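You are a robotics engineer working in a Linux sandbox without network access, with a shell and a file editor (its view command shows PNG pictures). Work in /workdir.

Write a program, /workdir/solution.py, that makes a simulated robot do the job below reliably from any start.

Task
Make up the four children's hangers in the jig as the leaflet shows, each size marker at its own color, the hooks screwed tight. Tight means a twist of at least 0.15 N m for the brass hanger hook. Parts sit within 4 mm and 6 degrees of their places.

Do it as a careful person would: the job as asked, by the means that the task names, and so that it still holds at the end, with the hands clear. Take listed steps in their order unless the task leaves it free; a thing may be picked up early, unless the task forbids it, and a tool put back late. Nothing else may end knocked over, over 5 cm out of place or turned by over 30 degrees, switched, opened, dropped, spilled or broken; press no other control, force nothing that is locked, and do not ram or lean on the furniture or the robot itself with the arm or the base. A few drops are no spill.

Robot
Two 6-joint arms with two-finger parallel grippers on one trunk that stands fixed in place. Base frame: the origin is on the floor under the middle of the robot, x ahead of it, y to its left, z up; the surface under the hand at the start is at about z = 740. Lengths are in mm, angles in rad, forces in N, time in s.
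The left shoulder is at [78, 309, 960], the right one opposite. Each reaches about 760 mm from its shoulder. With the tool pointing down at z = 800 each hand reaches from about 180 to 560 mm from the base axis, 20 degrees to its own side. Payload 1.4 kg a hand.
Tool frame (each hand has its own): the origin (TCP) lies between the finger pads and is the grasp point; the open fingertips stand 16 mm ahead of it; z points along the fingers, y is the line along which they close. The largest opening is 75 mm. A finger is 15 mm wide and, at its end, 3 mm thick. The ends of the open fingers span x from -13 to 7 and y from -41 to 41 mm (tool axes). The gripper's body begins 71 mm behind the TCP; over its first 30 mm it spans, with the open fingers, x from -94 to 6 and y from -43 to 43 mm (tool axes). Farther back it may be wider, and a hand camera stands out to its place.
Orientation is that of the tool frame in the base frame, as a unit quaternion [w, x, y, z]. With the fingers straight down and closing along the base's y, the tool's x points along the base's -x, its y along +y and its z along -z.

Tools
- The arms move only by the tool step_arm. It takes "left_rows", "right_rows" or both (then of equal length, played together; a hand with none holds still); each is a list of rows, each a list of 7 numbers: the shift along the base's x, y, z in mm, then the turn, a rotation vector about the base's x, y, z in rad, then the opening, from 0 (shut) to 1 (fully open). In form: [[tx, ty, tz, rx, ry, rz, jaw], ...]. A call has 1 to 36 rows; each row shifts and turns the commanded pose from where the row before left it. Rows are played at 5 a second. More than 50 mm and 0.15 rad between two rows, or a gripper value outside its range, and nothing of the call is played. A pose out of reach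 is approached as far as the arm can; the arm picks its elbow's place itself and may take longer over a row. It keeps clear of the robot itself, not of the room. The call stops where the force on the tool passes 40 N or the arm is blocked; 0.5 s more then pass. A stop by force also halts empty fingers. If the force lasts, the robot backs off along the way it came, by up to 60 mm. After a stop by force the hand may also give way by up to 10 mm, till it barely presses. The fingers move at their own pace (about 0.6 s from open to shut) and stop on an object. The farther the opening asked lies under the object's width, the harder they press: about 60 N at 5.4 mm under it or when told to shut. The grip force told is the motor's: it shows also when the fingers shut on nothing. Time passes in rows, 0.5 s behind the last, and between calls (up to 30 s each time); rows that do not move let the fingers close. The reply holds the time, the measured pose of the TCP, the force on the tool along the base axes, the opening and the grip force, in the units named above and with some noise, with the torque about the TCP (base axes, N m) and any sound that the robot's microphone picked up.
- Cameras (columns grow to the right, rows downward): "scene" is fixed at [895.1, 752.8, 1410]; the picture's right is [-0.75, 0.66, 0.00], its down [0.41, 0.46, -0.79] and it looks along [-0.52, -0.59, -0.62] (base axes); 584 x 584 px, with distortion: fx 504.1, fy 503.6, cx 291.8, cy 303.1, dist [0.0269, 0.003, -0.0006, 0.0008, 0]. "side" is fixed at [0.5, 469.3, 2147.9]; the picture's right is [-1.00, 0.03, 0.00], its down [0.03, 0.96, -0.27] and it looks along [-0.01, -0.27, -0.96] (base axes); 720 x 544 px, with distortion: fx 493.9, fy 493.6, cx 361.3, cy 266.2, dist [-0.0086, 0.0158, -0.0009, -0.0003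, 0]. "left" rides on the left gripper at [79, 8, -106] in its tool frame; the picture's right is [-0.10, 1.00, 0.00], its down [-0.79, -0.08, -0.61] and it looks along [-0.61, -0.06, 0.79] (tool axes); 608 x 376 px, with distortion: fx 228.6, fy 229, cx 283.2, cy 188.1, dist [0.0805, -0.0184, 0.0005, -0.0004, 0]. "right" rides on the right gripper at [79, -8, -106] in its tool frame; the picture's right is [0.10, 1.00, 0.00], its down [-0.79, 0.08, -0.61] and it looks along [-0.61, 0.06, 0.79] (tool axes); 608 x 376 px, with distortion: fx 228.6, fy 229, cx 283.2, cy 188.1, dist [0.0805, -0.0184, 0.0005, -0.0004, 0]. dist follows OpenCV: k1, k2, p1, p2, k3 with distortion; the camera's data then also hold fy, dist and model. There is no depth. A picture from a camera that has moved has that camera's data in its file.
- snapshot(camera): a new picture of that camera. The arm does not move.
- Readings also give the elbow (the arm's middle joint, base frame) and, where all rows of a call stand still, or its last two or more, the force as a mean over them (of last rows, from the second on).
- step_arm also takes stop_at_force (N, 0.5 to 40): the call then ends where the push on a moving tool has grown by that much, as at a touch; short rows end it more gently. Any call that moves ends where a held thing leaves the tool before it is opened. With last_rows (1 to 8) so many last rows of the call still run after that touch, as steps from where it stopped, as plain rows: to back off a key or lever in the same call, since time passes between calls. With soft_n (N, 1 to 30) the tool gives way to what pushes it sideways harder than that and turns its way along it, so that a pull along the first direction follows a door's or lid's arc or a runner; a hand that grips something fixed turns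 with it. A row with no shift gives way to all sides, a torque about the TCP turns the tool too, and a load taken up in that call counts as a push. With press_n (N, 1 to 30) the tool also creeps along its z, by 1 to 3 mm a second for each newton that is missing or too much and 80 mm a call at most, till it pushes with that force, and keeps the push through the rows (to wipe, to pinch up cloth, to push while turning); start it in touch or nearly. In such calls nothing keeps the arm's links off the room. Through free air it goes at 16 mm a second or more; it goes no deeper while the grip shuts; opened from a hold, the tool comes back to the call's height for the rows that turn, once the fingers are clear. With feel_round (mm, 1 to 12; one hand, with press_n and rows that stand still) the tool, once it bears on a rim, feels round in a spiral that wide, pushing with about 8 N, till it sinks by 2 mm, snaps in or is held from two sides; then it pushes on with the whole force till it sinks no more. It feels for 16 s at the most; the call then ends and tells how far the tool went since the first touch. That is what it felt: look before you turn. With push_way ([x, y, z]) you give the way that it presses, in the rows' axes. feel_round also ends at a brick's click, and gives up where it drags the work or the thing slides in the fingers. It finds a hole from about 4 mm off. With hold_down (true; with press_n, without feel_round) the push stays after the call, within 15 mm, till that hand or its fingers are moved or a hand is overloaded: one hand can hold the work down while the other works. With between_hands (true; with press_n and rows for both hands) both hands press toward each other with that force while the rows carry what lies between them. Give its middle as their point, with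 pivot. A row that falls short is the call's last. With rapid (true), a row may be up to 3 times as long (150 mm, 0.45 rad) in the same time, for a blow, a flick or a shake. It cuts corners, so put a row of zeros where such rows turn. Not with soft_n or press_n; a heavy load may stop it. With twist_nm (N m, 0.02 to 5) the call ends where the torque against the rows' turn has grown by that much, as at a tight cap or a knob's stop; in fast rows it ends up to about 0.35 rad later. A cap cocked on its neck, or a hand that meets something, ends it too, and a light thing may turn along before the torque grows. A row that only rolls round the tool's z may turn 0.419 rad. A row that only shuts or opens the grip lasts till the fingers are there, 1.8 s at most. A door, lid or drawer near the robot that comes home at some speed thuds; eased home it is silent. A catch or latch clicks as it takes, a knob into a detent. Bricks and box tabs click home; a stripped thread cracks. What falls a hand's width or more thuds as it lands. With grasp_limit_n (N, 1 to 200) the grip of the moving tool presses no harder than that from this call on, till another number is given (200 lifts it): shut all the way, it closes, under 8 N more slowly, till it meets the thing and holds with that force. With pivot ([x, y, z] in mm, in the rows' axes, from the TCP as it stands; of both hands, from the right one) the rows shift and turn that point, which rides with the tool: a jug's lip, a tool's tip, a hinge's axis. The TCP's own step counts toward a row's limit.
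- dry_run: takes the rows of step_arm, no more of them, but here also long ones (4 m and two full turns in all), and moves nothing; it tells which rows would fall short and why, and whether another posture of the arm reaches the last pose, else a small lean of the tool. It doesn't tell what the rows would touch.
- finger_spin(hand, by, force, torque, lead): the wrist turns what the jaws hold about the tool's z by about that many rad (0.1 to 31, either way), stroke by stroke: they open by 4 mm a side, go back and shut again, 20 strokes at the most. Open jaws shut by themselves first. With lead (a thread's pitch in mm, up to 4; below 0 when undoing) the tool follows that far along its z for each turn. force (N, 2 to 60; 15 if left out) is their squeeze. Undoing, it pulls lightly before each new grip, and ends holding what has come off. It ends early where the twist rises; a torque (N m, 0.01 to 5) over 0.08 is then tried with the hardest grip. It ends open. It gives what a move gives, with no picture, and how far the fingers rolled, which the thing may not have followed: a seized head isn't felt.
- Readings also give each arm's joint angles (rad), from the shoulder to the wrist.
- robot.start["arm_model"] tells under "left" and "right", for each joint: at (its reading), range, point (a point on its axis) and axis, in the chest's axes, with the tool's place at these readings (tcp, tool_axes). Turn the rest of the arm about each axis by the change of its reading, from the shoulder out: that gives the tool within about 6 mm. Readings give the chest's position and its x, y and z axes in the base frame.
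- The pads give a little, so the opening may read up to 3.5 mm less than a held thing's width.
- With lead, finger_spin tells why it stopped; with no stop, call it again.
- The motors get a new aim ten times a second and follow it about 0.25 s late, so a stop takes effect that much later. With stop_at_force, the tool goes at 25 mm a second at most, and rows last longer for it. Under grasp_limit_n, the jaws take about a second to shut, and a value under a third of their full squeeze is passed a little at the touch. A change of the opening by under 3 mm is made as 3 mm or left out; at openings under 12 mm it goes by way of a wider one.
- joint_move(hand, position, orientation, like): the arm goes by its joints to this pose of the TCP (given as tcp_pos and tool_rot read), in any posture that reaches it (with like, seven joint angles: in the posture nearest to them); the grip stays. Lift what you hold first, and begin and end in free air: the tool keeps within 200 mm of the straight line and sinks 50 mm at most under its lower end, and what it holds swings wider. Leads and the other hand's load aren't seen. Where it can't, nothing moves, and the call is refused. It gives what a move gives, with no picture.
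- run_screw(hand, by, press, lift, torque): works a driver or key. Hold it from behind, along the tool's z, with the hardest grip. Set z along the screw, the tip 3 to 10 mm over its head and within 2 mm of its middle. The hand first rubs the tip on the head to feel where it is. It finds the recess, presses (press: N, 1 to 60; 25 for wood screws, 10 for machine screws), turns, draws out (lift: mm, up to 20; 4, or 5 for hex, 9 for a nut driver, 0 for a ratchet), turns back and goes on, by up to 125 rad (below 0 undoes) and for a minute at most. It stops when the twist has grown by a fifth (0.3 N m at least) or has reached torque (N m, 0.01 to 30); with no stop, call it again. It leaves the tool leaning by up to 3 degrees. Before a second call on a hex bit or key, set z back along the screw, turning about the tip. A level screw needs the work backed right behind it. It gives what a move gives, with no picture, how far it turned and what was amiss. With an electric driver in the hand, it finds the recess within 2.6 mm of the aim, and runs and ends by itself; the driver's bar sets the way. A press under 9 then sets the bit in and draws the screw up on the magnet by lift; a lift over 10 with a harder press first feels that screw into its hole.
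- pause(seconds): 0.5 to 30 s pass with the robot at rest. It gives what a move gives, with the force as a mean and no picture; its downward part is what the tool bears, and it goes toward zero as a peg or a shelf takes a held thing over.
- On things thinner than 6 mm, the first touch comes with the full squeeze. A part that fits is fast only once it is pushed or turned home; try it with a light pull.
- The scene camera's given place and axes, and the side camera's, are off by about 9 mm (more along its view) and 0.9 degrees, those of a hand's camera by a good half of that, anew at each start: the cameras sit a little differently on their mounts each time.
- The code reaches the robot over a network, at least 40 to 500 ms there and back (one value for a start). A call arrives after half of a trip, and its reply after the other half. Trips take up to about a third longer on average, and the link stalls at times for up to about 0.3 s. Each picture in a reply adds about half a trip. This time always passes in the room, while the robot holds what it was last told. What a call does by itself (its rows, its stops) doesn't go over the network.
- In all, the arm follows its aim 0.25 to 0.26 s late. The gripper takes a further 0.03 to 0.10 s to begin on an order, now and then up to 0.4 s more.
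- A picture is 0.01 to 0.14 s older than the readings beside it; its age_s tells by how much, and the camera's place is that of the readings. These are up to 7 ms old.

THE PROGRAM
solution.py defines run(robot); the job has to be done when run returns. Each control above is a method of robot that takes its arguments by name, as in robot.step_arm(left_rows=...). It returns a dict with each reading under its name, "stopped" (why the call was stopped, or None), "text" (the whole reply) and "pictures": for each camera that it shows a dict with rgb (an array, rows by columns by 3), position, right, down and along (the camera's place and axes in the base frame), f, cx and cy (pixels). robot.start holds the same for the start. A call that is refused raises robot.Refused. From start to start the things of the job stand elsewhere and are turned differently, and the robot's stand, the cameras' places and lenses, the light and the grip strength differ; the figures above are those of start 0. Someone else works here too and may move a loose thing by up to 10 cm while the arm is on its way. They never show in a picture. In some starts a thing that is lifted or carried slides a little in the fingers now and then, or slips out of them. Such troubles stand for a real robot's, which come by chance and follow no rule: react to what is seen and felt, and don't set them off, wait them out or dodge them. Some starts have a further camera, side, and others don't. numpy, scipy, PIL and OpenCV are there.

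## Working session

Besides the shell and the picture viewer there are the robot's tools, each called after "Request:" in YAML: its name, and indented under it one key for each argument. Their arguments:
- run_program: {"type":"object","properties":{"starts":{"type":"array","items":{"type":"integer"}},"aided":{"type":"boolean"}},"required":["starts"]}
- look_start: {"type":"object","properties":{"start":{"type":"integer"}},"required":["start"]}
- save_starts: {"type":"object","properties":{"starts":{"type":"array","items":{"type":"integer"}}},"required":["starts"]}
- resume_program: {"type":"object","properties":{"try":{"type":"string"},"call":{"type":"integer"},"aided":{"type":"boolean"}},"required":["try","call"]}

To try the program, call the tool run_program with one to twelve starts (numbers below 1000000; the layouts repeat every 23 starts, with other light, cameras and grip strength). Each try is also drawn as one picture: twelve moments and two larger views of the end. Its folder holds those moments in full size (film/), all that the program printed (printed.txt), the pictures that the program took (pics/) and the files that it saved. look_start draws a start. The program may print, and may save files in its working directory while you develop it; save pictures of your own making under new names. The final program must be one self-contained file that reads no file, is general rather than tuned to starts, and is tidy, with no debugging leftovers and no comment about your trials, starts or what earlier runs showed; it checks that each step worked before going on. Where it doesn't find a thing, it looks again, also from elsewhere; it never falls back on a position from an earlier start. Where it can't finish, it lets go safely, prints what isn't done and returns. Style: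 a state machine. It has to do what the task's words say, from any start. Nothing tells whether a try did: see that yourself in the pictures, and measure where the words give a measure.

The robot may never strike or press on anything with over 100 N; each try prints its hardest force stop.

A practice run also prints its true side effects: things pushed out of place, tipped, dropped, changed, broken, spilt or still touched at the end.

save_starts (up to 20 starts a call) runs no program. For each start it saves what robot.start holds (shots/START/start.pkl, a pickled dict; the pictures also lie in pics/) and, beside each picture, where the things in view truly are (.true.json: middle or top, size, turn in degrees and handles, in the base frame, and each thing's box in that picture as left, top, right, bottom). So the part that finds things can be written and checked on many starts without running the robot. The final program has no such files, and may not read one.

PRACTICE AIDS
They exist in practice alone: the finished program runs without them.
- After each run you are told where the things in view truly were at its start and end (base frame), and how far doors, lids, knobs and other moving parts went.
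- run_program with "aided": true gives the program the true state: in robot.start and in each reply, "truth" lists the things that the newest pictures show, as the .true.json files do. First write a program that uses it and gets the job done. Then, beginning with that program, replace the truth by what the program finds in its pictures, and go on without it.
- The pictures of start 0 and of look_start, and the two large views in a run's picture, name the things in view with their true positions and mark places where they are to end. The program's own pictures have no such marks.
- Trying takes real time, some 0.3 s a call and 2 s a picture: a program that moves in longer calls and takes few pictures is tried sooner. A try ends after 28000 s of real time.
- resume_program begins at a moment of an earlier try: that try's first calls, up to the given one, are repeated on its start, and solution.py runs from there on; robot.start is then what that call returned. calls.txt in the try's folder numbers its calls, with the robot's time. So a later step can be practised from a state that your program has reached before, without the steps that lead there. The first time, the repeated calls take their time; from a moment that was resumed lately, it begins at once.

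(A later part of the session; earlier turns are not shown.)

```bash
cd /workdir && cat src/l_mount.py
```

```text
# ======================================================================================
# Putting a hanger together
# ======================================================================================

# Heights of the parts' origins over the body's foot when they are home.
SEATS = {"body": 0.0, "ring": BODY_TOP + 4.2, **dict.fromkeys(COLOURS, BODY_TOP + 16.7), "hook": BODY_TOP + 24.8}
HOPS = [(0, 0)] + [tuple(level(angle * DEG)[:2] * radius) for radius, angles in (
    (2.0, (0, 180, 60, 240, 120, 300)), (3.7, (0, 180, 30, 210, 150, 330, 90, 270, 60, 240, 120, 300))) for angle in angles]
TWIST = 0.27
IN_SLOT = np.array([4, 4, 2, 3 * DEG, 3 * DEG, 2 * DEG])
ROCKED = np.array([8, 8, 4, 5 * DEG, 5 * DEG, 2 * DEG])


def as_one(parts):
    """Parts as one shape, and its pose."""
    frame = parts[0].pose
    return Group([(part.shape, inverse(frame) @ part.pose) for part in parts]), frame


def measure_hanger(world, slot, views, spread=IN_SLOT):
    """Move a hanger to where the views show it. Gives the share of its edges that agree."""
    parts, screens = world.stack(slot), world.solids(world.stack(slot))
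    shape, before = as_one(parts)
    frame, agreed = best_fit(shape, before, views, spread, screens, (3, 2, 2))
    if agreed < 0.55 and len(views) > 1:
        starts = [nudge(before, np.r_[2 * rock, 0, 0, 0, rock * DEG, 0]) for rock in (-12, -8, -4, 4, 8, 12)]
        rocked = max((best_fit(shape, start, views, ROCKED, screens, (3, 2, 2)) for start in starts), key=lambda result: result[1])
        frame, agreed = rocked if rocked[1] > agreed + 0.15 else (frame, agreed)
    if agreed > 0.35:
        for part in parts:
            part.put(frame @ inverse(before) @ part.pose)
    trace("  hanger", slot, agreed, "moved", apply(frame, EZ * STUD_TOP) - apply(before, EZ * STUD_TOP), "off", slot_error(world, slot) / [1, 1, 1, DEG, DEG, DEG])
    return agreed


def confirms_hanger(world, slot, view):
    """Whether a close view shows the hanger, and the discs on it, where they are believed to be."""
    parts, screens = world.stack(slot), world.solids(world.stack(slot))
    shape, before = as_one(parts)
    frame, agreed = fit(shape, before, [view], IN_SLOT / 8, screens, (3, 2, 2))
    for part in parts if (agreed or 0) > 0.35 else []:
        part.put(frame @ inverse(before) @ part.pose)
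    on_top = fit(*as_one(parts[1:3]), [view], IN_SLOT / 8, screens, (2, 2))[1] if parts[1:] else None
    trace("  close", slot, agreed, on_top)
    return (agreed or 0) > 0.3 and (on_top is None or on_top > 0.3)


def is_askew(world, slot, length, angle):
    error = slot_error(world, slot)
    return norm(error[:3]) > length or norm(error[3:]) > angle * DEG


def slot_error(world, slot):
    """How the hanger is off its place, at the height of the stud's tip."""
    body = world.stack(slot)[0].pose
    place = max(slot_poses(world, slot), key=lambda frame: frame[:3, 0] @ body[:3, 0])
    return difference(place @ pose(EZ * STUD_TOP), body @ pose(EZ * STUD_TOP))


def look_at_hanger(arm, slot, sides=(-55, 0, 55)):
    return look_round(arm, apply(slot_poses(arm.world, slot)[0], EZ * 70), 185.0, sides)


def hold_over(arm, slot, height, doubtful=False):
    """Bring the held part over its place and measure it there. Gives the pose at which it is to meet that place.

    When in doubt, or when things do not show where they should, the jig and the hanger are measured anew first."""
    world, kind = arm.world, arm.held.kind

    def base():
        return world.fixture("jig") if kind == "body" else world.stack(slot)[0].pose

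    for _ in range(3):
        if doubtful:
            back_off(arm, 25.0)
            find_again(arm, "jig")
            if kind != "body" and (measure_hanger(world, slot, look_at_hanger(arm, slot)) < 0.35 or is_askew(world, slot, 8.0, 5.0)):
                break
        planned = mounting_pose(arm, kind, arm.hold, slot)
        if planned is None:
            break
        local = inverse(base()) @ planned @ arm.hold
        arm.travel(shifted(planned, EZ * height))
        view = look_at_load(arm)
        doubtful = view.seen.get("jig", 1) < 0.25 if kind == "body" else not confirms_hanger(world, slot, view)
        tool = base() @ local @ inverse(arm.hold)
        if not doubtful and apart(tool, planned)[1] < 5 * DEG:
            return tool
    for part in world.stack(slot):
        part.done = False
    raise Setback("the %s cannot be brought to its place" % kind)


def hop_to(arm, tool, hop, height):
    """Stand still over a pose, off it by so much toward the camera and to the side."""
    toward = unit(tool[:3, 0] * (1, 1, 0))
    above = shifted(tool, toward * hop[0] + np.cross(EZ, toward) * hop[1] + EZ * height)
    arm.line(above)
    arm.settle(above, 0.45)


def sink(arm, tool, depth):
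    """Aim so far under the pose. Gives how far under it the hand has got."""
    arm.push(EZ * (tool[2, 3] - depth - arm.aim[2, 3]), 3.0, rest=1)
    return tool[2, 3] - arm.tool[2, 3]


def feel_down(arm, tool, depths):
    """Sink to these depths under a pose, one by one, until something bears the hand. Gives how far it has got."""
    idle = arm.force[2]
    for depth in depths:
        reached = sink(arm, tool, depth)
        trace("   feel", depth, reached, arm.force[2] - idle)
        if depth - reached > min(4.5, 0.8 * depth) or arm.force[2] - idle > 5.0:
            break
    return reached


def lower_into_slot(arm, tool):
    near = shifted(tool, EZ * 4)
    arm.line(near, 5.0)
    arm.settle(near, 0.5, 3)
    depth = sink(arm, tool, 2.0)
    trace("  seated", arm.tool[:3, 3] - tool[:3, 3], arm.force)
    return depth


def seat_body(arm, slot):
    tool = hold_over(arm, slot, 48.0)
    for aside in (0, 2, -2, 4, -4):
        hop_to(arm, tool, (0, aside), 31.0)
        if sink(arm, tool, -18.0) > -22.0:
            lower_into_slot(arm, tool)
            let_go(arm, "jig", slot)
            return back_off(arm, 50.0)
        arm.push(EZ * 13)
    raise Setback("the body does not go into its slot")


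def thread_disc(arm, slot):
    """Feel for the stud with the disc's hole, and slide the disc down it. A disc that sticks half way has gone beside it."""
    kind = arm.held.kind
    for again, hops in enumerate((HOPS[:7], HOPS)):
        tool = hold_over(arm, slot, 32.0, again)
        for hop in hops:
            hop_to(arm, tool, hop, 2.5)
            depth = feel_down(arm, tool, (4.0, 7.0, 11.0, 16.0, STUD_TOP + SHAPES[kind].high[2] - SEATS[kind] - 0.5))
            trace("  hop", np.array(hop), depth, arm.tool[:2, 3] - tool[:2, 3], arm.force)
            if depth > 17.0:
                let_go(arm, "jig", slot, 12.0)
                return back_off(arm)
            sink(arm, tool, -4.0)
            if depth > 7.0:
                break
        sink(arm, tool, -15.0)
    raise Setback("the %s does not go onto the stud" % kind)


def lifts_hanger(arm, slot):
    """Raise the held hook a little and see whether the hanger's discs come along, as they do once the thread has taken."""
    before = arm.look()
    arm.push(EZ * (arm.tool[2, 3] + 11.0 - arm.aim[2, 3]), 4.0, rest=1)
    after = arm.look()
    arm.rig.refresh([before, after])
    before.mask_gripper(3)
    marks = before.visible(*as_one(arm.world.stack(slot)[1:]))
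    if len(marks) < 12:
        return False
    points = np.vstack([marks.at + marks.out * offset for offset in (-2.5, -1.2, 1.2, 2.5)])
    colours = before.sample(before.smooth, before.project(points))

    def mismatch(pixels):
        return min(np.abs(after.sample(after.smooth, pixels + shift) - colours).mean() for shift in itertools.product((-2, -1, 0, 1, 2), repeat=2))

    trace("  lift test", after.tool[2, 3] - before.tool[2, 3], mismatch(before.project(points)), mismatch(after.project(points)))
    return mismatch(before.project(points)) < 0.85 * mismatch(after.project(points))


def start_hook(arm, slot):
    """Set the hook's nut on the stud and turn it until the thread holds it."""
    world = arm.world
    for again, hops in enumerate((HOPS[:7], HOPS[:15])):
        tool = hold_over(arm, slot, 14.0, again)
        tip = apply(tool, arm.hold[:3, 3])
        for hop in hops:
            hop_to(arm, tool, np.array(hop) * 1.3, 3.0)
            depth = feel_down(arm, tool, (5.0, 7.5, 10.0))
            trace("  hop", np.array(hop), depth, apply(arm.tool, arm.hold[:3, 3]) - tip, arm.force)
            if lifts_hanger(arm, slot):
                sink(arm, tool, depth + 2.0)
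                angles = itertools.takewhile(lambda a: arm.room(turned_about(arm.aim, tip, turn(-EZ * a))) > 0.1, np.arange(50, 171, 10) * DEG)
                arm.spin(tip, -max(angles, default=40 * DEG), -0.4)
                part = arm.held
                let_go(arm, "jig", slot, 22.0)
                body = world.stack(slot)[0].pose
                return part.put(body @ flat_pose(0, 0, STUD_TOP - 1.5, heading(body[:3, :3].T @ part.pose[:3, 0])))
        sink(arm, tool, -12.0)
    raise Setback("the hook's thread does not take")


def tighten(arm, point, idle):
    """Turn on in small steps. Tells whether the twist has grown to what is asked."""
    twists = [0.0]
    while len(twists) < 16 and arm.room(turned_about(arm.aim, point, turn(-EZ * 3 * DEG))) > 0.03:
        arm.spin(point, -2.5 * DEG)
        arm.push(np.zeros(3), rest=1)
        twists.append(arm.twist() - idle)
        if np.mean(twists[-2:]) > TWIST:
            break
    trace("   twist", twists, idle)
    return np.mean(twists[-2:]) > TWIST


def screw_hook(arm, slot):
    """Turn the hook home by half turns, gripping its loop anew for each."""
    world, grips = arm.world, list(loop_grips((8,)))
    hook, idle = world.stack(slot)[-1], [0.05]
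    for stroke in range(24):
        point = hook.pose[:3, 3]
        frame = flat_pose(*point, heading(hook.pose[:3, 0]))
        frame[:3, 3] += apply(hook.pose, EZ * LOOP_CENTRE) - apply(frame, EZ * LOOP_CENTRE)

        def swing(tool):
            return wrap(heading(-tool[:3, 0]) - arm.bearing(point))

        grip = min(grips, key=lambda g: abs(swing(frame @ g.local) - 12 * DEG))
        tool = frame @ grip.local
        if apart(arm.aim, tool)[0] > 12:
            arm.jaws(grip.opening)
            arm.travel(shifted(tool, EZ * 25))
        else:
            arm.jaws(53.0)
            arm.push(EZ * 1.5)
            arm.spin(point, swing(tool) - swing(arm.aim))
        arm.line(tool)
        arm.settle(tool, 0.8, 2)
        arm.shut(SQUEEZE["hook"])
        if not 1.8 < arm.opening < WIRE + 2.5:
            raise Setback("the fingers missed the hook's loop")
        stopped = arm.spin(point, -88 * DEG - swing(tool), -1.5, twist_nm=0.2)
        hook.tight = bool(stopped) and tighten(arm, point, np.median(idle))
        turned = swing(arm.tool) - swing(tool)
        trace("  stroke", stroke, round(swing(tool) / DEG), round(turned / DEG), arm.twist(), arm.force, arm.tool[:3, 3] - tool[:3, 3])
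        hook.put(hook.pose @ flat_pose(0, 0, turned / (2 * math.pi), turned))
        if hook.tight:
            arm.follow([arm.read], 5.0)
            arm.jaws(grip.opening)
            return back_off(arm, 30.0)
        idle += [] if stopped else [min(0.12, arm.twist())]
    raise Setback("the hook does not get tight")


def measure_on_stud(world, part, views):
    """How far above its seat a ring, marker or hook is; None if the views do not show it on the stud."""
    body, best = world.stack(part.slot)[0].pose, (0.0, None)
    yaw = heading(body[:3, :3].T @ part.pose[:3, 0])
    yaws = yaw + np.arange(0, 360, 20) * DEG if part.kind == "hook" else [yaw]
    spread = np.array([0.8, 0.8, 3, 2 * DEG, 2 * DEG, 10 * DEG])
    for angle, height in itertools.product(yaws, (0, 4)):
        frame, agreed = fit(part.shape, body @ flat_pose(0, 0, SEATS[part.kind] + height, angle), views, spread, world.solids([part]))
        best = max(best, (agreed or 0, frame), key=lambda result: result[0])
        if best[0] > 0.7:
            break
    trace("  on stud", part.kind, best[0], None if best[1] is None else (inverse(body) @ best[1])[:3, 3] - EZ * SEATS[part.kind])
    if best[0] < 0.35:
        return None
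    local = inverse(body) @ best[1]
    part.put(body @ flat_pose(0, 0, local[2, 3], heading(local[:3, 0])))
    return local[2, 3] - SEATS[part.kind]


def straighten(arm, slot):
    """Lift a hanger a little by one wing and set it down in the middle of its slot. Tells whether there was a way."""
    world = arm.world
    parts = world.stack(slot)
    body = parts[0]
    move = max(slot_poses(world, slot), key=lambda frame: frame[:3, 0] @ body.pose[:3, 0]) @ inverse(body.pose)
    grip = best_grip(arm, body, list(wing_grips()), lambda g: strain(arm, shifted(move @ body.pose @ g.local, EZ * 4)) < np.inf)
    if grip is None:
        return False
    trace("straighten", slot, grip.local[:3, 3], (body.pose @ grip.local)[:3, 2])
    arm.make_way(body.at)
    arm.jaws(grip.opening)
    arm.travel(shifted(body.pose @ grip.local, EZ * HOVER))
    arm.observe()
    descend(arm, body.pose @ grip.local, 25.0)
    arm.shut(SQUEEZE["body"])
    if abs(arm.opening - grip.width) > 3:
        raise Setback("the fingers missed the hanger")
    arm.push(EZ * 3)
    lower_into_slot(arm, move @ body.pose @ grip.local)
    for part in parts:
        part.put(move @ part.pose)
    arm.jaws(grip.opening)
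    back_off(arm)
    return True
```

```bash
cd /workdir && cat src/m_job.py
```

```text
# ======================================================================================
# The job, as a state machine
# ======================================================================================

# Each arm first looks at these y from above, then at (y, yaw, pitch, roll) from many sides.
OVERVIEW = {"left": (520, 380, 230), "right": (-200, -60, 60)}
TOUR = {"left": [(480, 70, 0, 0), (480, 30, 20, 20), (400, -20, -12, -15), (200, -70, 5, -10), (60, -45, 25, 0),
                 (200, -10, -12, 18), (200, 60, 5, 0), (300, 0, 30, 0)],
        "right": [(120, 75, 10, 0), (100, 40, 25, 15), (-60, 25, -12, -18), (-100, 75, 0, 0), (-100, 0, 25, 0),
                  (-200, -20, -10, 18), (-150, -70, 5, 0), (-80, -40, 20, -15)]}
FIXTURES = {"jig": ("left", (0, 400)), "rack": ("left", (250, 800)), "mat": ("right", (-400, 150))}
LAYERS = ("body", "ring", "size marker", "hook")
PATIENCE = 14


class Job:
    """Each state does one step, checks it, and returns the next state. A Setback leads to the state `recover`."""

    def __init__(self, robot):
        self.robot, self.world = robot, World()
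        self.left, self.right = (Arm(robot, hand, self.world) for hand in HANDS)
        self.resume = self.survey
        self.kind = self.slot = self.part = None
        self.attempts, self.given_up, self.inspected = collections.Counter(), set(), set()

    def run(self, state):
        while state:
            try:
                state = state()
            except (Setback, self.robot.Refused) as setback:
                print("Setback: %s." % setback)
                self.attempts["setbacks"] += 1
                if self.attempts["setbacks"] > 6 * PATIENCE:
                    self.resume = self.finish
                state = self.recover if self.attempts["setbacks"] < 7 * PATIENCE else None

    def tires_of(self, what, patience=PATIENCE):
        self.attempts[what] += 1
        return self.attempts[what] > patience

    def nearer_arm(self, point):
        return self.left if point[1] > 40 else self.right

    def survey(self):
        """Look the table over with both hand cameras, calibrate the arms on the fixtures, and find the parts."""
        if self.tires_of("survey", 3):
            return self.finish
        shift = 25 * (self.attempts["survey"] - 1)
        own, views = [], {hand: [] for hand in HANDS}
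        for arm in (self.left, self.right):
            arm.jaws(WIDEST)
            sights = [((420, y), 330, (0, 0, 0)) for y in OVERVIEW[arm.hand]] + [((460, y), 290, angles) for y, *angles in TOUR[arm.hand]]
            for (x, y), distance, angles in sights:
                tool = arm.vantage(np.array([x + shift, y, TABLE]), distance + shift, *np.array(angles) * DEG)
                if tool is not None:
                    own += [arm.look()] * (arm.jaw > 0)
                    arm.travel(tool)
                    if arm.jaw > 0:
                        own.append(arm.look())
                        arm.shut(20)
                    views[arm.hand].append(arm.look())
            arm.park()
        self.take_in(own, views)
        self.left.margin = self.right.margin = 0.06
        self.resume = self.place_jig
        return self.place_jig

    def take_in(self, own, views):
        """Learn from the survey's views, of the hands' own fingers and of the table."""
        world, every = self.world, views["left"] + views["right"]
        for view in own:
            world.rig.learn(view, ["fingers"])
        for name, (hand, within) in FIXTURES.items():
            if not (name in world.rig.fixtures or find_fixture(world, name, views[hand][:3], within) or find_fixture(world, name, views[hand][3:], within)):
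                raise Setback("the %s is not to be seen" % name)
        for view in every:
            world.learn(view)
        world.white = {hand: table_hue(views[hand]) for hand in HANDS}
        world.rig.refresh(every)
        if not read_patches(world, every):
            raise Setback("the colour patches are not to be seen")
        for view in own:
            world.rig.learn(view, ["fingers"])
        for view in every:
            world.learn(view)
        world.rig.refresh(every)
        for y in RACK_SLOTS:
            world.add("body", "rack", world.fixture("rack") @ pose((0, y, PLATE)))
        take_stock(world, [view for view in every if min(view.seen.values(), default=0) > 0.4])
        world.mark_bounds(every)
        trace("survey", world.patches, world.edge, [{k: round(q, 2) for k, q in view.seen.items()} for view in every[::4]])
        trace(" | ".join("%s %s %d %.2f" % (part.kind, part.at.round(), tilt_of(part.pose) / DEG, part.grade) for part in world.parts))

    def place_jig(self):
        if self.attempts["jig"] and not find_again(self.left, "jig") and not self.tires_of("jig unseen", 2):
            raise Setback("the jig is not to be seen")
        goal = better_jig_place(self.world)
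        if goal is None or self.tires_of("jig", 5):
            self.resume = self.choose
            return self.choose
        grip = jig_grip(self.left, goal)
        if grip is None:
            raise Setback("the jig cannot be reached")
        slide_jig(self.left, grip, goal)
        return self.place_jig

    def needs(self):
        """What is still to be mounted, as (layer, slot), in the leaflet's order and the far slots first."""
        world = self.world
        for layer in range(len(LAYERS)):
            origin = world.fixture("rack")[:3, 3] if layer == 0 else arm_base("left")
            for slot in sorted(range(len(SLOTS)), key=lambda k: -norm(slot_poses(world, k)[0][:3, 3] - origin)):
                stack = world.stack(slot)
                if len(stack) <= layer or not stack[layer].done:
                    yield layer, slot

    def choose(self):
        world = self.world
        need = next((need for need in self.needs() if need[1] not in self.given_up), None)
        if need is None:
            return self.inspect
        layer, self.slot = need
        if self.tires_of(need):
            self.given_up.add(self.slot)
            return self.choose
        self.kind = world.patches[self.slot] if layer == 2 else LAYERS[layer]
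        trace("==", self.kind, self.slot, self.attempts[need])
        if len(world.stack(self.slot)) > layer:
            self.part = world.stack(self.slot)[layer]
            return self.check
        if layer > 0 and is_askew(world, self.slot, 5.0, 3.5) and not self.tires_of(("askew", self.slot), 3):
            return self.align
        goal = slot_poses(world, self.slot)[0][:3, 3] if layer == 0 else arm_base("left")
        self.part = min(world.loose(self.kind), default=None,
                        key=lambda part: norm(part.at - goal) / 100 + part.trials + 3 * (part.grade < SURE) - 2 * (part is self.part))
        return self.seek if self.part is None else self.fetch

    def seek(self):
        """Look for a missing part: first where one was last lost, then all over the table."""
        world, random = self.world, np.random.default_rng(self.attempts["seek"])
        self.attempts["seek"] += 1
        places = [np.r_[x, y, TABLE] + np.r_[random.uniform(-40, 40, 2), 0] for x in (370, 590) for y in (-260, -80, 90, 270, 480)]
        if world.last_loss is not None:
            near = np.r_[world.last_loss[:2], TABLE]
            places = [near] + sorted(places, key=lambda place: norm(place - near))
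        known, world.fallen = world.sure_of(self.kind), False
        for count, place in enumerate(places):
            if count == 1:
                find_again(self.nearer_arm(world.fixture(home_of(self.kind))[:3, 3]), home_of(self.kind))
            take_stock(world, look_round(self.nearer_arm(place), place, 270.0, (-45, 0, 45)), [self.kind], place)
            if world.sure_of(self.kind) > known:
                break
        return self.choose

    def fetch(self):
        """Get the part into the left hand as it is to be mounted, or else bring it a step nearer to that."""
        world, part, slot, left, right = self.world, self.part, self.slot, self.left, self.right
        handy = upright(part) and norm((part.at - arm_base("left"))[:2]) < 530
        take_stock(world, look_round(left if handy else self.nearer_arm(part.at), part.at), [part.kind], part.at)
        if part not in world.parts:
            return self.choose
        if upright(part):
            grip = best_grip(left, part, mounting_grips(part.kind), lambda g: mounting_pose(left, part.kind, g.hold, slot) is not None)
            if grip:
                pick(left, part, grip)
                return self.mount
        grip = best_grip(right, part, offering_grips(part.kind), lambda g: meeting(right, left, part.kind, g.hold, slot) is not None)
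        if grip:
            pick(right, part, grip)
            return self.pass_on
        if carry(part, self.nearer_arm(part.at)):
            part.trials += self.tires_of(("carry", self.kind, slot), 1)
            return self.choose
        return self.make_room

    def make_room(self):
        """The part cannot be taken where it is: draw it nearer, carry a neighbour off, or shove it clear."""
        part, arm = self.part, self.nearer_arm(self.part.at)
        others = [(gap([other.solid], [part.solid], 45.0), other) for other in self.world.loose() if other is not part and other.kind != "body"]
        neighbours = [other for room, other in sorted(others, key=lambda pair: pair[0]) if room < 45]
        if part.kind == "hook" and rake(arm, part) or any(carry(other, arm) for other in neighbours):
            return self.choose
        if part.kind in DISCS and any(shove(hand, part) for hand in either_arm(arm)):
            return self.choose
        raise Setback("there is no way to take the %s" % part.kind)

    def pass_on(self):
        plan = meeting(self.right, self.left, self.kind, self.right.hold, self.slot)
        if plan is None:
            raise Setback("the %s cannot be passed on as it is held" % self.kind)
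        hand_over(self.right, self.left, *plan)
        return self.mount

    def mount(self):
        self.left.make_way(slot_poses(self.world, self.slot)[0][:3, 3])
        {"body": seat_body, "hook": start_hook}.get(self.kind, thread_disc)(self.left, self.slot)
        self.part.grade = 1.0
        return self.screw if self.kind == "hook" else self.check

    def screw(self):
        screw_hook(self.left, self.slot)
        return self.check

    def check(self):
        """Look at the part just mounted. One that is not home counts as loose again; a hook is screwed on."""
        world, part, slot = self.world, self.part, self.slot
        views = look_at_hanger(self.left, slot, (-55, 0, 55) if part.kind in ("body", "hook") else (-45, 45))
        if part.kind == "body":
            seen = measure_hanger(world, slot, views) > 0.35
            part.done = seen and (len(world.stack(slot)) > 1 or not is_askew(world, slot, 2.5 + 0.4 * part.trials, 4.0))
        else:
            measure_on_stud(world, part, views)
            measure_hanger(world, slot, views, IN_SLOT / 2)
            height = measure_on_stud(world, part, views)
            seen = height is not None
            part.done = seen and height < 2.5 and (part.tight or part.kind != "hook")
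        if not seen:
            for gone in world.stack(slot)[world.stack(slot).index(part):]:
                world.lose(gone)
            return self.seek
        if not part.done and part.kind == "hook":
            return self.screw
        if not part.done:
            part.slot, part.trials = None, part.trials + 1
        return self.choose

    def align(self):
        self.part = None
        if not any(straighten(arm, self.slot) for arm in (self.left, self.right)):
            raise Setback("the hanger cannot be reached")
        measure_hanger(self.world, self.slot, look_at_hanger(self.left, self.slot))
        return self.choose

    def inspect(self):
        """Look at each finished hanger once more, and have one straightened that has shifted in its slot."""
        world = self.world
        for self.slot in set(range(len(SLOTS))) - self.given_up - self.inspected:
            if measure_hanger(world, self.slot, look_at_hanger(self.left, self.slot)) < 0.35:
                world.stack(self.slot)[0].done = False
                return self.choose
            if is_askew(world, self.slot, 2.2, 3.0) and not self.tires_of(("inspect", self.slot), 3):
                return self.align
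            self.inspected.add(self.slot)
        return self.put_jig_back

    def jig_is_out(self):
        return self.world.jig_home is not None and displacement(self.world.fixture("jig"), self.world.jig_home) > 1

    def put_jig_back(self):
        """Slide the jig back to where it stood; the hangers are then looked over again."""
        if not self.jig_is_out() or self.tires_of("jig back", 5):
            return self.finish
        for goal, arm in ((goal, arm) for goal in ways_back(self.world) for arm in (self.left, self.right)):
            grip = jig_grip(arm, goal)
            if grip is not None:
                self.part = None
                self.inspected.clear()
                slide_jig(arm, grip, goal)
                find_again(self.left, "jig")
                return self.inspect
        return self.finish

    def free_hands(self):
        """Put down what is held, open what is shut on something, and lift the hands."""
        for arm in sorted((self.right, self.left), key=lambda arm: arm.held is not None):
            if arm.held and not self.tires_of(("put down", self.attempts["setbacks"] // 3), 2):
                back_off(arm, 25.0)
                set_down(arm)
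            if arm.held:
                put_down_anyhow(arm)
            if arm.jaw == 0:
                arm.jaws(arm.opening + 16)
            if arm.tool[2, 3] < TABLE + 130 or arm.clearance(arm.tool, self.world.solids(), enough=25.0) < 25:
                back_off(arm, max(HOVER, TABLE + 135 - arm.tool[2, 3]))

    def recover(self):
        if self.part:
            self.part.trials += 1
        self.free_hands()
        if self.resume != self.choose:
            return self.resume
        find_again(self.left, "jig")
        return self.seek if self.world.fallen else self.choose

    def finish(self):
        self.resume = self.finish
        self.free_hands()
        self.right.park()
        self.left.park()

    def report(self):
        if not self.world.patches:
            return print("Not done: the jig, the rack and the mat were not all found, so nothing was mounted.")
        for layer, slot in self.needs():
            print("Not done: the %s at the %s patch." % (LAYERS[layer], self.world.patches[slot]))
        crooked = [slot for slot in self.inspected if is_askew(self.world, slot, 4.0, 6.0)]
        for slot in crooked:
            print("Not done: the hanger at the %s patch does not sit straight." % self.world.patches[slot])
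        if self.jig_is_out():
            print("Not done: the jig is not back where it stood.")
        if not any(self.needs()) and not crooked:
            print("All four hangers are made up.")


def run(robot):
    job = Job(robot)
    job.run(job.survey)
    job.report()
```

```bash
cd /workdir && cat src/i_grips.py src/k_jig.py
```

```text
# ======================================================================================
# Ways to take hold of a part, and places to bring it to
# ======================================================================================

SQUEEZE = {"body": 50.0, "hook": 55.0, "ring": 45.0, **dict.fromkeys(COLOURS, 35.0)}
# A hook is tight after whole turns and this much more; started so far short, it ends in line with its body.
TIGHTENING = 22 * DEG
HOOK_ON_ITS_SIDE = np.array([EZ, EX, EY]).T


class Grip:
    """The tool's pose in a part's frame, the opening to come with, and the width that the fingers will meet.

    A firm grip keeps the part as it was taken; one that is not firm is made with the fingertips on the ground."""

    def __init__(self, local, opening, width, cost, firm=True):
        self.local, self.hold = local, inverse(local)
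        self.opening, self.width, self.cost, self.firm = opening, width, cost, firm


def pad_at(point, axes, depth):
    """The tool's pose with this point between its pads, so far behind the fingertips."""
    return pose(point - axes @ (-0.5, 0, FINGERTIP - depth), axes)


def way_in(tool):
    """The direction, as upright as can be, along which open fingers pass what is between them."""
    return unit(EZ - tool[2, 1] * tool[:3, 1])


def face_grips():
    """A body by its faces, below the stud."""
    for flip, pitch, aside in itertools.product((0, math.pi), (0, 8, 16, 24, 32, 38), (0, 12)):
        local = pad_at(level(flip) * -aside + EZ * (BODY_TOP - 6), tool_axes(flip, pitch * DEG), 5.5)
        yield Grip(local, 28.0, BODY_WIDTH, pitch / 8 + aside / 6)


def shoulder_grips():
    """A body that lies flat, across one shoulder."""
    for face, side, flip, pitch in itertools.product((1, -1), (1, -1), (0, math.pi), (0, 15, 30)):
        along = unit((side, 0, -0.36))
        axes = np.array([along, np.cross(EY * face, along), EY * face]).T @ tool_axes(flip, pitch * DEG)
        yield Grip(pad_at(np.array([side * 52, 0, 34.0]), axes, 3.5), 44.0, 28.0, pitch / 10)


def wing_grips():
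    """A body by the faces of a wing, beyond the jig's walls."""
    for side, x, flip, pitch in itertools.product((1, -1), (68, 80, 92, 104, 116), (0, math.pi), (-20, -10, 0, 10, 20, 30, 38)):
        spot = np.array([side * x, 0.0, 57 - 0.4 * x])
        yield Grip(pad_at(spot, tool_axes(flip, pitch * DEG), 5.5), 30.0, BODY_WIDTH, abs(pitch) / 10 + x / 20)


def rim_grips(shape):
    """A disc from above, across its rim, with the fingertips near the lower face."""
    radius, half = shape.high[0], shape.high[2]
    for yaw, pitch, raised in itertools.product(np.arange(0, 360, 15) * DEG, (0, 10, 20, 28, 35), (0, 2)):
        local = pad_at(EZ * (min(0.0, 6.0 - half) + raised), tool_axes(yaw, pitch * DEG), 3.3 + 0.02 * pitch)
        for spare in (16, 9):
            yield Grip(local, 2 * radius + spare, 2 * radius, pitch / 10 + raised + (16 - spare) / 5)


def barrel_grips(shape):
    """A disc that lies on its rim; the more the tool leans along its axis, the better it can be stood up."""
    for face, yaw, pitch in itertools.product((0, math.pi), np.arange(0, 360, 15) * DEG, (54, 62, -54, -62, 76, -76, 90)):
        local = pad_at(np.zeros(3), turn(EX * face) @ tool_axes(yaw, pitch * DEG), 5)
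        yield Grip(local, 2 * shape.high[0] + 12, 2 * shape.high[0], (abs(pitch) - 54) / 5)


def loop_grips(pitches=(8, 15, 22, 30)):
    """A hook from its far end, with the top of the loop flat between the pads."""
    for flip, pitch in itertools.product((0, math.pi), pitches):
        yield Grip(pad_at(loop_point(math.pi / 2), tool_axes(flip, pitch * DEG), 14), 26.0, WIRE, pitch / 6)


def nut_grips():
    """A hook that lies flat, by its nut."""
    for face, flip, pitch, lean in itertools.product((0, math.pi), (0, math.pi), range(-20, 41, 10), (0, -9, 9, -17, 17)):
        axes = turn(EZ * face) @ HOOK_ON_ITS_SIDE @ turn(EX * lean * DEG) @ tool_axes(flip, pitch * DEG)
        for depth, spare in itertools.product((5.5, 4, 2.7), (13, 8)):
            cost = abs(pitch) / 14 + abs(lean) / 8 + (5.5 - depth) / 2 + (13 - spare) / 5
            yield Grip(pad_at(EZ * NUT_HEIGHT / 2, axes, depth), 2 * NUT_RADIUS + spare, 2 * NUT_RADIUS, cost)


def wire_grips(frame, ground):
    """A hook that lies flat, by the wire of its loop."""
    for angle, flip, pitch in itertools.product(np.arange(-10, 220, 15) * DEG, (0, math.pi), (0, 15, 28, 36, 42)):
        point, ahead = apply(frame, [loop_point(angle), loop_point(angle + 0.1)])
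        tool = pad_at(point, tool_axes(heading(ahead - point) + flip, pitch * DEG), 1)
        tool[2, 3] += ground(point) + 0.5 - lowest(hand_solids("left", tool, 0)[:2])
        if point[2] - ground(point) < 12:
            yield Grip(inverse(frame) @ tool, 19.0, WIRE, 8 + pitch / 14 + abs(angle - 3) / 2, firm=False)


def upright(part):
    return tilt_of(part.pose) < (6 if part.kind in DISCS else 20) * DEG


def mounting_grips(kind):
    return list(face_grips() if kind == "body" else loop_grips() if kind == "hook" else rim_grips(SHAPES[kind]))


def offering_grips(kind):
    """Grips that leave a mounting grip free for the other hand."""
    return list(shoulder_grips() if kind == "body" else nut_grips() if kind == "hook" else [])


def carrying_grips(world, part):
    if part.kind in DISCS:
        return list(rim_grips(part.shape) if tilt_of(part.pose) < 50 * DEG else barrel_grips(part.shape))
    if part.kind == "hook":
        return list(loop_grips((0, 8, 15, 22, 30, 36))) + list(nut_grips()) + list(wire_grips(part.pose, world.ground))
    return offering_grips(part.kind)


def strain(arm, tool):
    """A cost for a pose that is awkward for the arm; infinite where it is out of reach."""
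    joints = backward(arm.hand, tool)
    if joint_room(joints) < arm.margin or arm.room(tool) < arm.margin:
        return np.inf
    return 0.35 * abs(joints[5]) + 0.1 / (arm.room(tool) + 0.02)


def cheapest(options, extra):
    """Of (cost, option) pairs, the option whose cost plus extra(option) is the least; None if all are infinite."""
    best = np.inf, None
    for cost, option in sorted(options, key=lambda pair: pair[0]):
        if cost >= best[0]:
            break
        best = min(best, (cost + extra(option), option), key=lambda pair: pair[0])
    return best[1]


def crowding(arm, tool, opening, obstacles, width=None, heights=(0, 12, HOVER)):
    """A cost for how little room the hand has when it comes in to this pose."""
    poses = [shifted(tool, way_in(tool) * height) for height in heights]
    fingers = [] if width is None else hand_solids(arm.hand, tool, (opening + width) / 2)[:2]
    if arm.room(poses[-1]) < arm.margin or arm.world.headroom(hand_solids(arm.hand, tool, opening) + fingers) < 0.3:
        return np.inf
    free = gap(fingers, obstacles, 5.0) + 1
    for at in poses:
        free = gap(arm_solids(arm.hand, at, opening), obstacles, free) if free > 0.5 else free
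    return 0.12 * (6.0 - free) ** 2 if free > 0.5 else np.inf


def can_slide(world, part, shift):
    """Whether a part can be slid so far over the ground, and stays well on the table."""
    obstacles, shares = world.solids([part]), np.linspace(0, 1, 8)
    rooms = [gap([(part.shape, shifted(part.pose, shift * share + EZ * 2))], obstacles, 1.0) for share in shares]
    heights = world.ground(part.at + np.outer(shares, shift), part.shape.high[0] - 3)
    return min(rooms) >= max(-2.0, min(rooms[0], 0.5)) and (heights <= heights[0]).all() and part.at[0] + shift[0] > world.edge + 25


def is_covered(world, part, shift):
    """Whether a part, shifted so, lies under a hanger and would take that along if it were lifted."""
    bodies = [other.solid for other in world.standing() if other.kind == "body"]
    lifted = [(part.shape, shifted(part.pose, shift + EZ * height)) for height in range(8, 72, 8)]
    return part.kind != "body" and part.at[2] < TABLE + 60 and gap(lifted, bodies, 3.0) < 3


def ways_out(world, part):
    """Level shifts after which a part can be lifted, the shortest first."""
    if not is_covered(world, part, np.zeros(3)):
        return [np.zeros(3)]
    shifts = [level(angle * DEG) * length for length in (12, 25, 40, 60, 85) for angle in range(0, 360, 15)]
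    return [shift for shift in shifts if not is_covered(world, part, shift) and can_slide(world, part, shift)]


def way_out(arm, part, grip, shifts):
    """The first of these shifts that the hand can make with the part, or None."""
    obstacles, tool = arm.world.solids([part]), shifted(part.pose @ grip.local, EZ * 2)
    for shift in shifts:
        if not shift.any() or (crowding(arm, shifted(tool, shift), grip.width, obstacles) < np.inf and all(
                gap(arm_solids(arm.hand, shifted(tool, shift * share), grip.width), obstacles, 1.0) > 0.5 for share in (0.25, 0.5, 0.75))):
            return shift
    return None


def whims(part, count):
    """Chance costs that let other choices have their turn after a miss."""
    return np.random.default_rng(part.trials).random(count) * min(part.trials, 3)


def best_grip(arm, part, grips, usable=lambda grip: True, frame=None):
    """The cheapest grip that the arm can reach with room round the fingers, or None."""
    obstacles = arm.world.keep_out + arm.world.solids([part])
    frame, shifts = (part.pose, ways_out(arm.world, part)) if frame is None else (frame, [np.zeros(3)])

    def extra(grip):
        cost = crowding(arm, frame @ grip.local, grip.opening, obstacles, grip.width)
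        return cost if cost < np.inf and way_out(arm, part, grip, shifts) is not None and usable(grip) else np.inf

    downward = [(grip, whim) for grip, whim in zip(grips, whims(part, len(grips))) if frame[2, :3] @ grip.local[:3, 2] < -0.6]
    return cheapest([(grip.cost + whim + strain(arm, frame @ grip.local), grip) for grip, whim in downward], extra)


def slot_poses(world, slot):
    return [world.fixture("jig") @ flat_pose(SLOTS[slot], 0, JIG_PLATE, side * math.pi / 2) for side in (1, -1)]


def mounting_pose(arm, kind, hold, slot):
    """The tool's pose with a body seated in its slot, or another part just touching the stud; None if there is none."""
    world = arm.world
    obstacles = world.solids(world.stack(slot))
    if kind == "body":
        frames = slot_poses(world, slot)
        tips = lowest(hand_solids(arm.hand, frames[0] @ inverse(hold), BODY_WIDTH))
        frames = [shifted(frame, EZ * np.clip(TABLE + JIG_TOP + 2.5 - tips, 0, 15)) for frame in frames]
    else:
        yaws = np.array([0, math.pi]) + TIGHTENING if kind == "hook" else np.arange(0, 360, 15) * DEG
        frames = [world.stack(slot)[0].pose @ flat_pose(0, 0, STUD_TOP - SHAPES[kind].low[2], yaw) for yaw in yaws]

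    def extra(tool):
        if kind == "hook":
            poses = [turned_about(tool, apply(tool, hold[:3, 3]), turn(-EZ * angle * DEG)) for angle in (0, 25, 50)]
            return max(strain(arm, at) + crowding(arm, at, 30.0, obstacles, heights=(0, 15)) for at in poses)
        return crowding(arm, tool, 2 * SHAPES[kind].high[1] + 12, obstacles, heights=(0, 50) if kind == "body" else (-28, 0, 30))

    tools = [frame @ inverse(hold) for frame in frames]
    return cheapest([(strain(arm, tool), tool) for tool in tools], extra)


def free_spots(world, part, standing):
    """Level places between the arms where the part has room, the best first.

    The left hand has to be able to take a standing part there, the right hand one that lies."""
    small = part.kind in DISCS or part.kind == "hook" and standing
    spots = np.array([(x, y, TABLE) for x in np.arange(world.edge + 45, 540, 10) for y in np.arange(-200, 260, 10)])
    radius = 22.0 if small else 46.0
    ground = world.ground(spots[:, None] + radius * np.array([level(k * math.pi / 6) for k in range(12)]))
    spots[:, 2] = ground.max(1)
    things = np.vstack([apply(frame, shape.points) for shape, frame in world.solids([part])])
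    room = cKDTree(things[things[:, 2] > world.ground(things, 1.0) + 1, :2]).query(spots[:, :2])[0] - radius
    reach = np.max([np.linalg.norm((spots - arm_base(hand))[:, :2], axis=1) for hand in HANDS], 0)
    costs = np.maximum(reach - 400, 0) / 25 + np.maximum(45 - room, 0) / 10 + np.maximum(world.edge + 90 - spots[:, 0], 0) / 25
    chosen = []
    for k in np.argsort(costs):
        if np.ptp(ground[k]) == 0 and spots[k, 2] < TABLE + JIG_PLATE and room[k] > 3 and len(chosen) < 12:
            chosen += [spots[k]] if all(norm(spots[k] - other) > 30 for other in chosen) else []
    if not small:
        return [spot for spot in chosen if norm((spot - arm_base("right"))[:2]) < 520] or chosen
    left, grips = world.arms["left"], mounting_grips(part.kind)
    return [spot for spot in chosen if best_grip(left, part, grips, frame=flat_pose(*spot - EZ * part.shape.low[2], left.bearing(spot)))] or chosen


def resting_axes(part, hold):
    """Costs and tool axes for putting a part down: upright, nearly so that it tips upright, or as it lay."""
    axis = tool_axes(0) @ hold[:3, 2]
    righting = turn_vector(turn_between(-axis if part.kind in DISCS and axis[2] < 0 else axis, EZ))
    if part.kind in DISCS:
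        shortfalls = (0, 10, 18, 26) if norm(righting) > 36 * DEG else (0,)
    else:
        shortfalls = (0,) if part.kind == "hook" and norm(righting) < 50 * DEG else ()
    options = [(short / 4, turn(righting - unit(righting) * short * DEG) @ tool_axes(0)) for short in shortfalls]
    return options + [(20.0, part.pose[:3, :3] @ hold[:3, :3].T)]


def awkwardness(world, kind, frame):
    """A cost for a part that is put down turned so that it is hard to take up again."""
    if kind == "body":
        return 6 * abs(frame[1, 0]) + max(0.0, world.edge + 120 - frame[0, 3]) / 10
    if 60 * DEG < tilt_of(frame) < 120 * DEG:
        return 3 * abs(frame[:3, 2] @ level(world.arms["right"].bearing(frame[:3, 3]) + math.pi / 2))
    return 3 * abs(frame[:3, 1] @ level(world.arms["left"].bearing(frame[:3, 3]))) if kind == "hook" else 0.0


def resting_pose(arm, part, hold, opening, spots):
    """The tool's pose for putting a part down at one of these spots, or None."""
    obstacles, options = arm.world.keep_out + arm.world.solids([part]), []
    for cost, axes in resting_axes(part, hold):
        frame = pose(rotation=axes) @ hold
        floor = min(lowest([(part.shape, frame)]) - 0.5, lowest(hand_solids(arm.hand, pose(rotation=axes), opening)[:2]))
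        local = pose(-np.r_[apply(frame, part.shape.middle)[:2], floor], axes)
        for spot, rank in zip(spots, 0.5 * np.arange(len(spots)) + whims(part, len(spots))):
            for tool in (flat_pose(*spot, yaw) @ local for yaw in np.arange(0, 360, 20) * DEG):
                options.append((cost + rank + awkwardness(arm.world, part.kind, tool @ hold) + strain(arm, tool), tool))

    def extra(tool):
        if gap([(part.shape, tool @ hold)], obstacles, 4.0) < (0 if part.kind == "body" else 4):
            return np.inf
        return crowding(arm, shifted(tool, EZ), opening, obstacles)

    return cheapest(options, extra)


def rack_pose(arm):
    """The tool's pose for putting a held body back into the rack, or None."""
    world = arm.world
    frames = [world.fixture("rack") @ flat_pose(0, y, PLATE + 1, flip) for y in RACK_SLOTS for flip in (0, math.pi)]
    tools = [frame @ inverse(arm.hold) for frame in frames if gap([(SHAPES["body"], frame)], world.solids(["rack"])) > 8]
    return cheapest([(strain(arm, tool), tool) for tool in tools], lambda tool: crowding(arm, tool, 25.0, world.solids()))


def meeting(giver, taker, kind, hold, slot):
    """Where the giver holds a part out, and the grip with which the taker then takes it; None if they cannot."""
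    world, random, best = giver.world, np.random.default_rng(0), (-np.inf, None)
    own = hand_solids(giver.hand, inverse(hold), 45.0)
    grips = [grip for grip in mounting_grips(kind) if grip.cost < 2.1 and gap(own, hand_solids(taker.hand, grip.local, grip.opening)) > 8]
    grips = [grip for grip in grips if mounting_pose(taker, kind, grip.hold, slot) is not None]
    for _ in range(2500 * bool(grips)):
        tool = pose(random.uniform((world.edge + 70, -70, 830), (460, 70, 960)), tool_axes(*random.uniform((-1.3, -0.8, -0.8), (2.8, 1.2, 0.8))))
        grip = grips[random.integers(len(grips))]
        other = tool @ hold @ grip.local
        rooms = [joint_room(backward(arm.hand, at)) for arm, at in ((giver, tool), (taker, other), (taker, other @ pose(-EZ * HOVER)))]
        merit = min(0.45, *rooms) - tool[2, 3] / 700 - 0.25 * max(tool[2, 2], other[2, 2])
        if min(rooms) > 0.2 and merit > best[0]:
            giving, taking = arm_solids(giver.hand, tool, 45.0), arm_solids(taker.hand, other, grip.opening)
            solids = giving + taking + [(SHAPES[kind], tool @ hold)]
            if min(world.headroom(solids), gap(solids, world.solids(), 25.0)) >= 25 and gap(giving, taking) > 8:
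                best = merit, (tool, grip)
    return best[1]


# ======================================================================================
# Sliding the jig to where the left hand can turn a hook over each slot, and back again
# ======================================================================================

def distance_to_boxes(points, places, half):
    """For each place (x, y, yaw) of a rectangle, how near the nearest of the points is."""
    dx, dy = points[:, 0] - places[:, :1], points[:, 1] - places[:, 1:2]
    cos, sin = np.cos(places[:, 2:]), np.sin(places[:, 2:])
    return np.hypot(np.maximum(np.abs(dx * cos + dy * sin) - half[0], 0), np.maximum(np.abs(dy * cos - dx * sin) - half[1], 0)).min(1)


def better_jig_place(world):
    """A pose worth drawing the jig to; None if it stands well enough."""
    frame = world.fixture("jig")
    now = np.array([frame[0, 3], frame[1, 3], heading(frame[:3, 0])])
    things = np.vstack([apply(part.pose, part.shape.points[::len(part.shape.points) // 25 + 1]) for part in world.loose()])
    rims = np.vstack([world.footprint("rack"), world.footprint("mat"), things])

    def plate_room(places):
        return distance_to_boxes(rims, places, SHAPES["jig"].high)

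    def drawback(places):
        studs = places[:, None, :2] + np.array(SLOTS)[:, None] * np.c_[np.cos(places[:, 2]), np.sin(places[:, 2])][:, None]
        reach = np.linalg.norm(studs - arm_base("left")[:2], axis=2)
        margin = places[:, 0] - world.edge
        overhang = np.abs(np.c_[np.cos(places[:, 2]), np.sin(places[:, 2])]) @ SHAPES["jig"].high[:2] - margin
        faults = [(reach.max(1) - 412) / 7, (230 - reach.min(1)) / 10, (70 - margin) / 5, (overhang + 5) / 15,
                  (12 - plate_room(places)) / 5, (45 - distance_to_boxes(things, places, (105, 130))) / 16]
        return (np.maximum(faults, 0) ** 2).sum(0)

    def blocked(place):
        return np.inf if plate_room(np.linspace(now, place, 16)).min() < min(5.0, plate_room(now[None])[0] - 1) else 0.0

    options, bearable = [], drawback(now[None])[0] - 5
    for swing in np.arange(-75, 76, 7.5) * DEG:
        places = np.array([(x, y, now[2] + swing) for x in np.arange(280, 500, 8) for y in np.arange(80, 340, 8)])
        costs = drawback(places) + np.linalg.norm(places[:, :2] - now[:2], axis=1) / 100 + abs(swing) / (30 * DEG)
        options += [pair for pair in zip(costs, places) if pair[0] < bearable]
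    best = cheapest(options, blocked)
    trace("jig at", now / (1, 1, DEG), drawback(now[None]), "to", None if best is None else (best / (1, 1, DEG), drawback(best[None])), "edge", world.edge)
    return None if best is None else flat_pose(best[0], best[1], TABLE, best[2])


def ways_back(world):
    """Poses at or toward the jig's old place to which it can be slid with the hangers in it, the best first."""
    start, home = world.fixture("jig"), world.jig_home
    load = [(SHAPES["jig"], np.eye(4))] + [(part.shape, inverse(start) @ part.pose) for part in world.mounted()]
    others = [(SHAPES[name], world.fixture(name)) for name in ("rack", "mat")] + [part.solid for part in world.loose()]

    def room(place):
        return gap([(shape, place @ local) for shape, local in load], others, 8.0)

    shifts = [np.zeros(3)] + [level(angle * DEG) * length for length in (14, 28) for angle in range(0, 360, 45)]
    goals = [shifted(blend(start, home, share), shift) for share in (1, 0.8, 0.6, 0.4) for shift in shifts]
    for goal in sorted(goals, key=lambda goal: displacement(goal, home)):
        if displacement(goal, home) < displacement(start, home) - 0.3:
            if all(room(blend(start, goal, share)) > room(start) - 2 for share in np.linspace(1, 0, 12)):
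                yield goal


def displacement(frame, home):
    """How far a fixture is from its place; up to 1 is near enough."""
    length, angle = apart(frame, home)
    return max(length / 34, angle / (22 * DEG))


def wall_grips(loaded):
    """Costs and poses of the tool in the jig's frame, across a pair of walls: from their end if hangers are in it."""
    stances = itertools.product((-29, -35, -41), (50, 55, 60)) if loaded else itertools.product((0, -20, 20), (0, 10, 20, 30))
    for (y, pitch), x, side in itertools.product(stances, SLOTS, (1, -1)):
        local = pad_at(np.array([x, side * y, JIG_TOP - (3 if loaded else 12)]), tool_axes(side * math.pi / 2, pitch * DEG), FINGERTIP)
        yield abs(x) / 40 + abs(y) / (5 if loaded else 40) + pitch / 10, local


def jig_grip(arm, goal):
    """The best grip with which the arm can slide the jig to this pose, or None."""
    world = arm.world
    start, hangers, others = world.fixture("jig"), [part.solid for part in world.mounted()], world.solids(["jig"] + world.mounted())
    places = [blend(start, goal, share) for share in np.linspace(0, 1, 5)]

    def extra(local):
        leaning = [hand_solids(arm.hand, start @ local @ pose(rotation=turn(EY * lean * DEG)), WALLS) for lean in (-5, 5)]
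        if any(gap(hand, hangers, 3.0) < 3 for hand in leaning):
            return np.inf
        return max(crowding(arm, start @ local, 42.0, hangers), *(crowding(arm, place @ local, 42.0, others) for place in places))

    return cheapest([(cost + max(strain(arm, place @ local) for place in places), local) for cost, local in wall_grips(bool(hangers))], extra)


def slide_jig(arm, local, goal):
    """Take the jig with this grip and slide it over the table; the arm is soft, so its aim has to lead."""
    world, start = arm.world, arm.world.fixture("jig")
    arm.make_way(start[:3, 3])
    arm.jaws(42.0)
    arm.travel(shifted(start @ local, EZ * 45))
    view = arm.observe()
    trace("slide", arm.hand, local[:3, 3], view.seen, show(start, world.fixture("jig")), show(start, goal))
    if view.seen.get("jig", 0) < 0.3:
        raise Setback("the jig is not where it was")
    descend(arm, world.fixture("jig") @ local, 34.0)
    arm.shut(70)
    if abs(arm.opening - WALLS) > 4:
        raise Setback("the fingers missed the jig")
    world.jig_home = start if world.jig_home is None else world.jig_home
    length, angle = apart(start, goal)
    count, lead = math.ceil(max(length / 14, angle / (4 * DEG)) * (2 if world.mounted() else 1)), np.r_[0, 0, 2.0, 0, 0, 0]
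    for step in range(1, count + 10):
        wanted = arm.as_read(blend(start, goal, min(1.0, step / count)) @ local)
        try:
            if arm.follow([pose(wanted[:3, 3] + lead[:3], turn(lead[3:]) @ wanted[:3, :3])], 6.0, rest=1):
                break
        except Bump:
            break
        behind = np.r_[wanted[:3, 3] - arm.read[:3, 3], turn_vector(wanted[:3, :3] @ arm.read[:3, :3].T)]
        trace("  drag", step, behind / [1, 1, 1, DEG, DEG, DEG], lead / [1, 1, 1, DEG, DEG, DEG], arm.force, arm.moment, arm.opening)
        if step >= count and norm(behind[:2]) < 6 and abs(behind[5]) < 3 * DEG:
            break
        lead += 0.45 * behind
        lead *= np.repeat([min(1.0, 90 / norm(lead[:3])), min(1.0, 0.7 / norm(lead[3:]))], 3)
    arm.follow([arm.read], 15.0, rest=2)
    frame = arm.tool @ inverse(local)
    world.rig.place("jig", SHAPES["jig"], (frame[0, 3], frame[1, 3], heading(frame[:3, 0])), Rig.PLACE / 2)
    arm.jaws(42.0)
    back_off(arm, 45.0)
```

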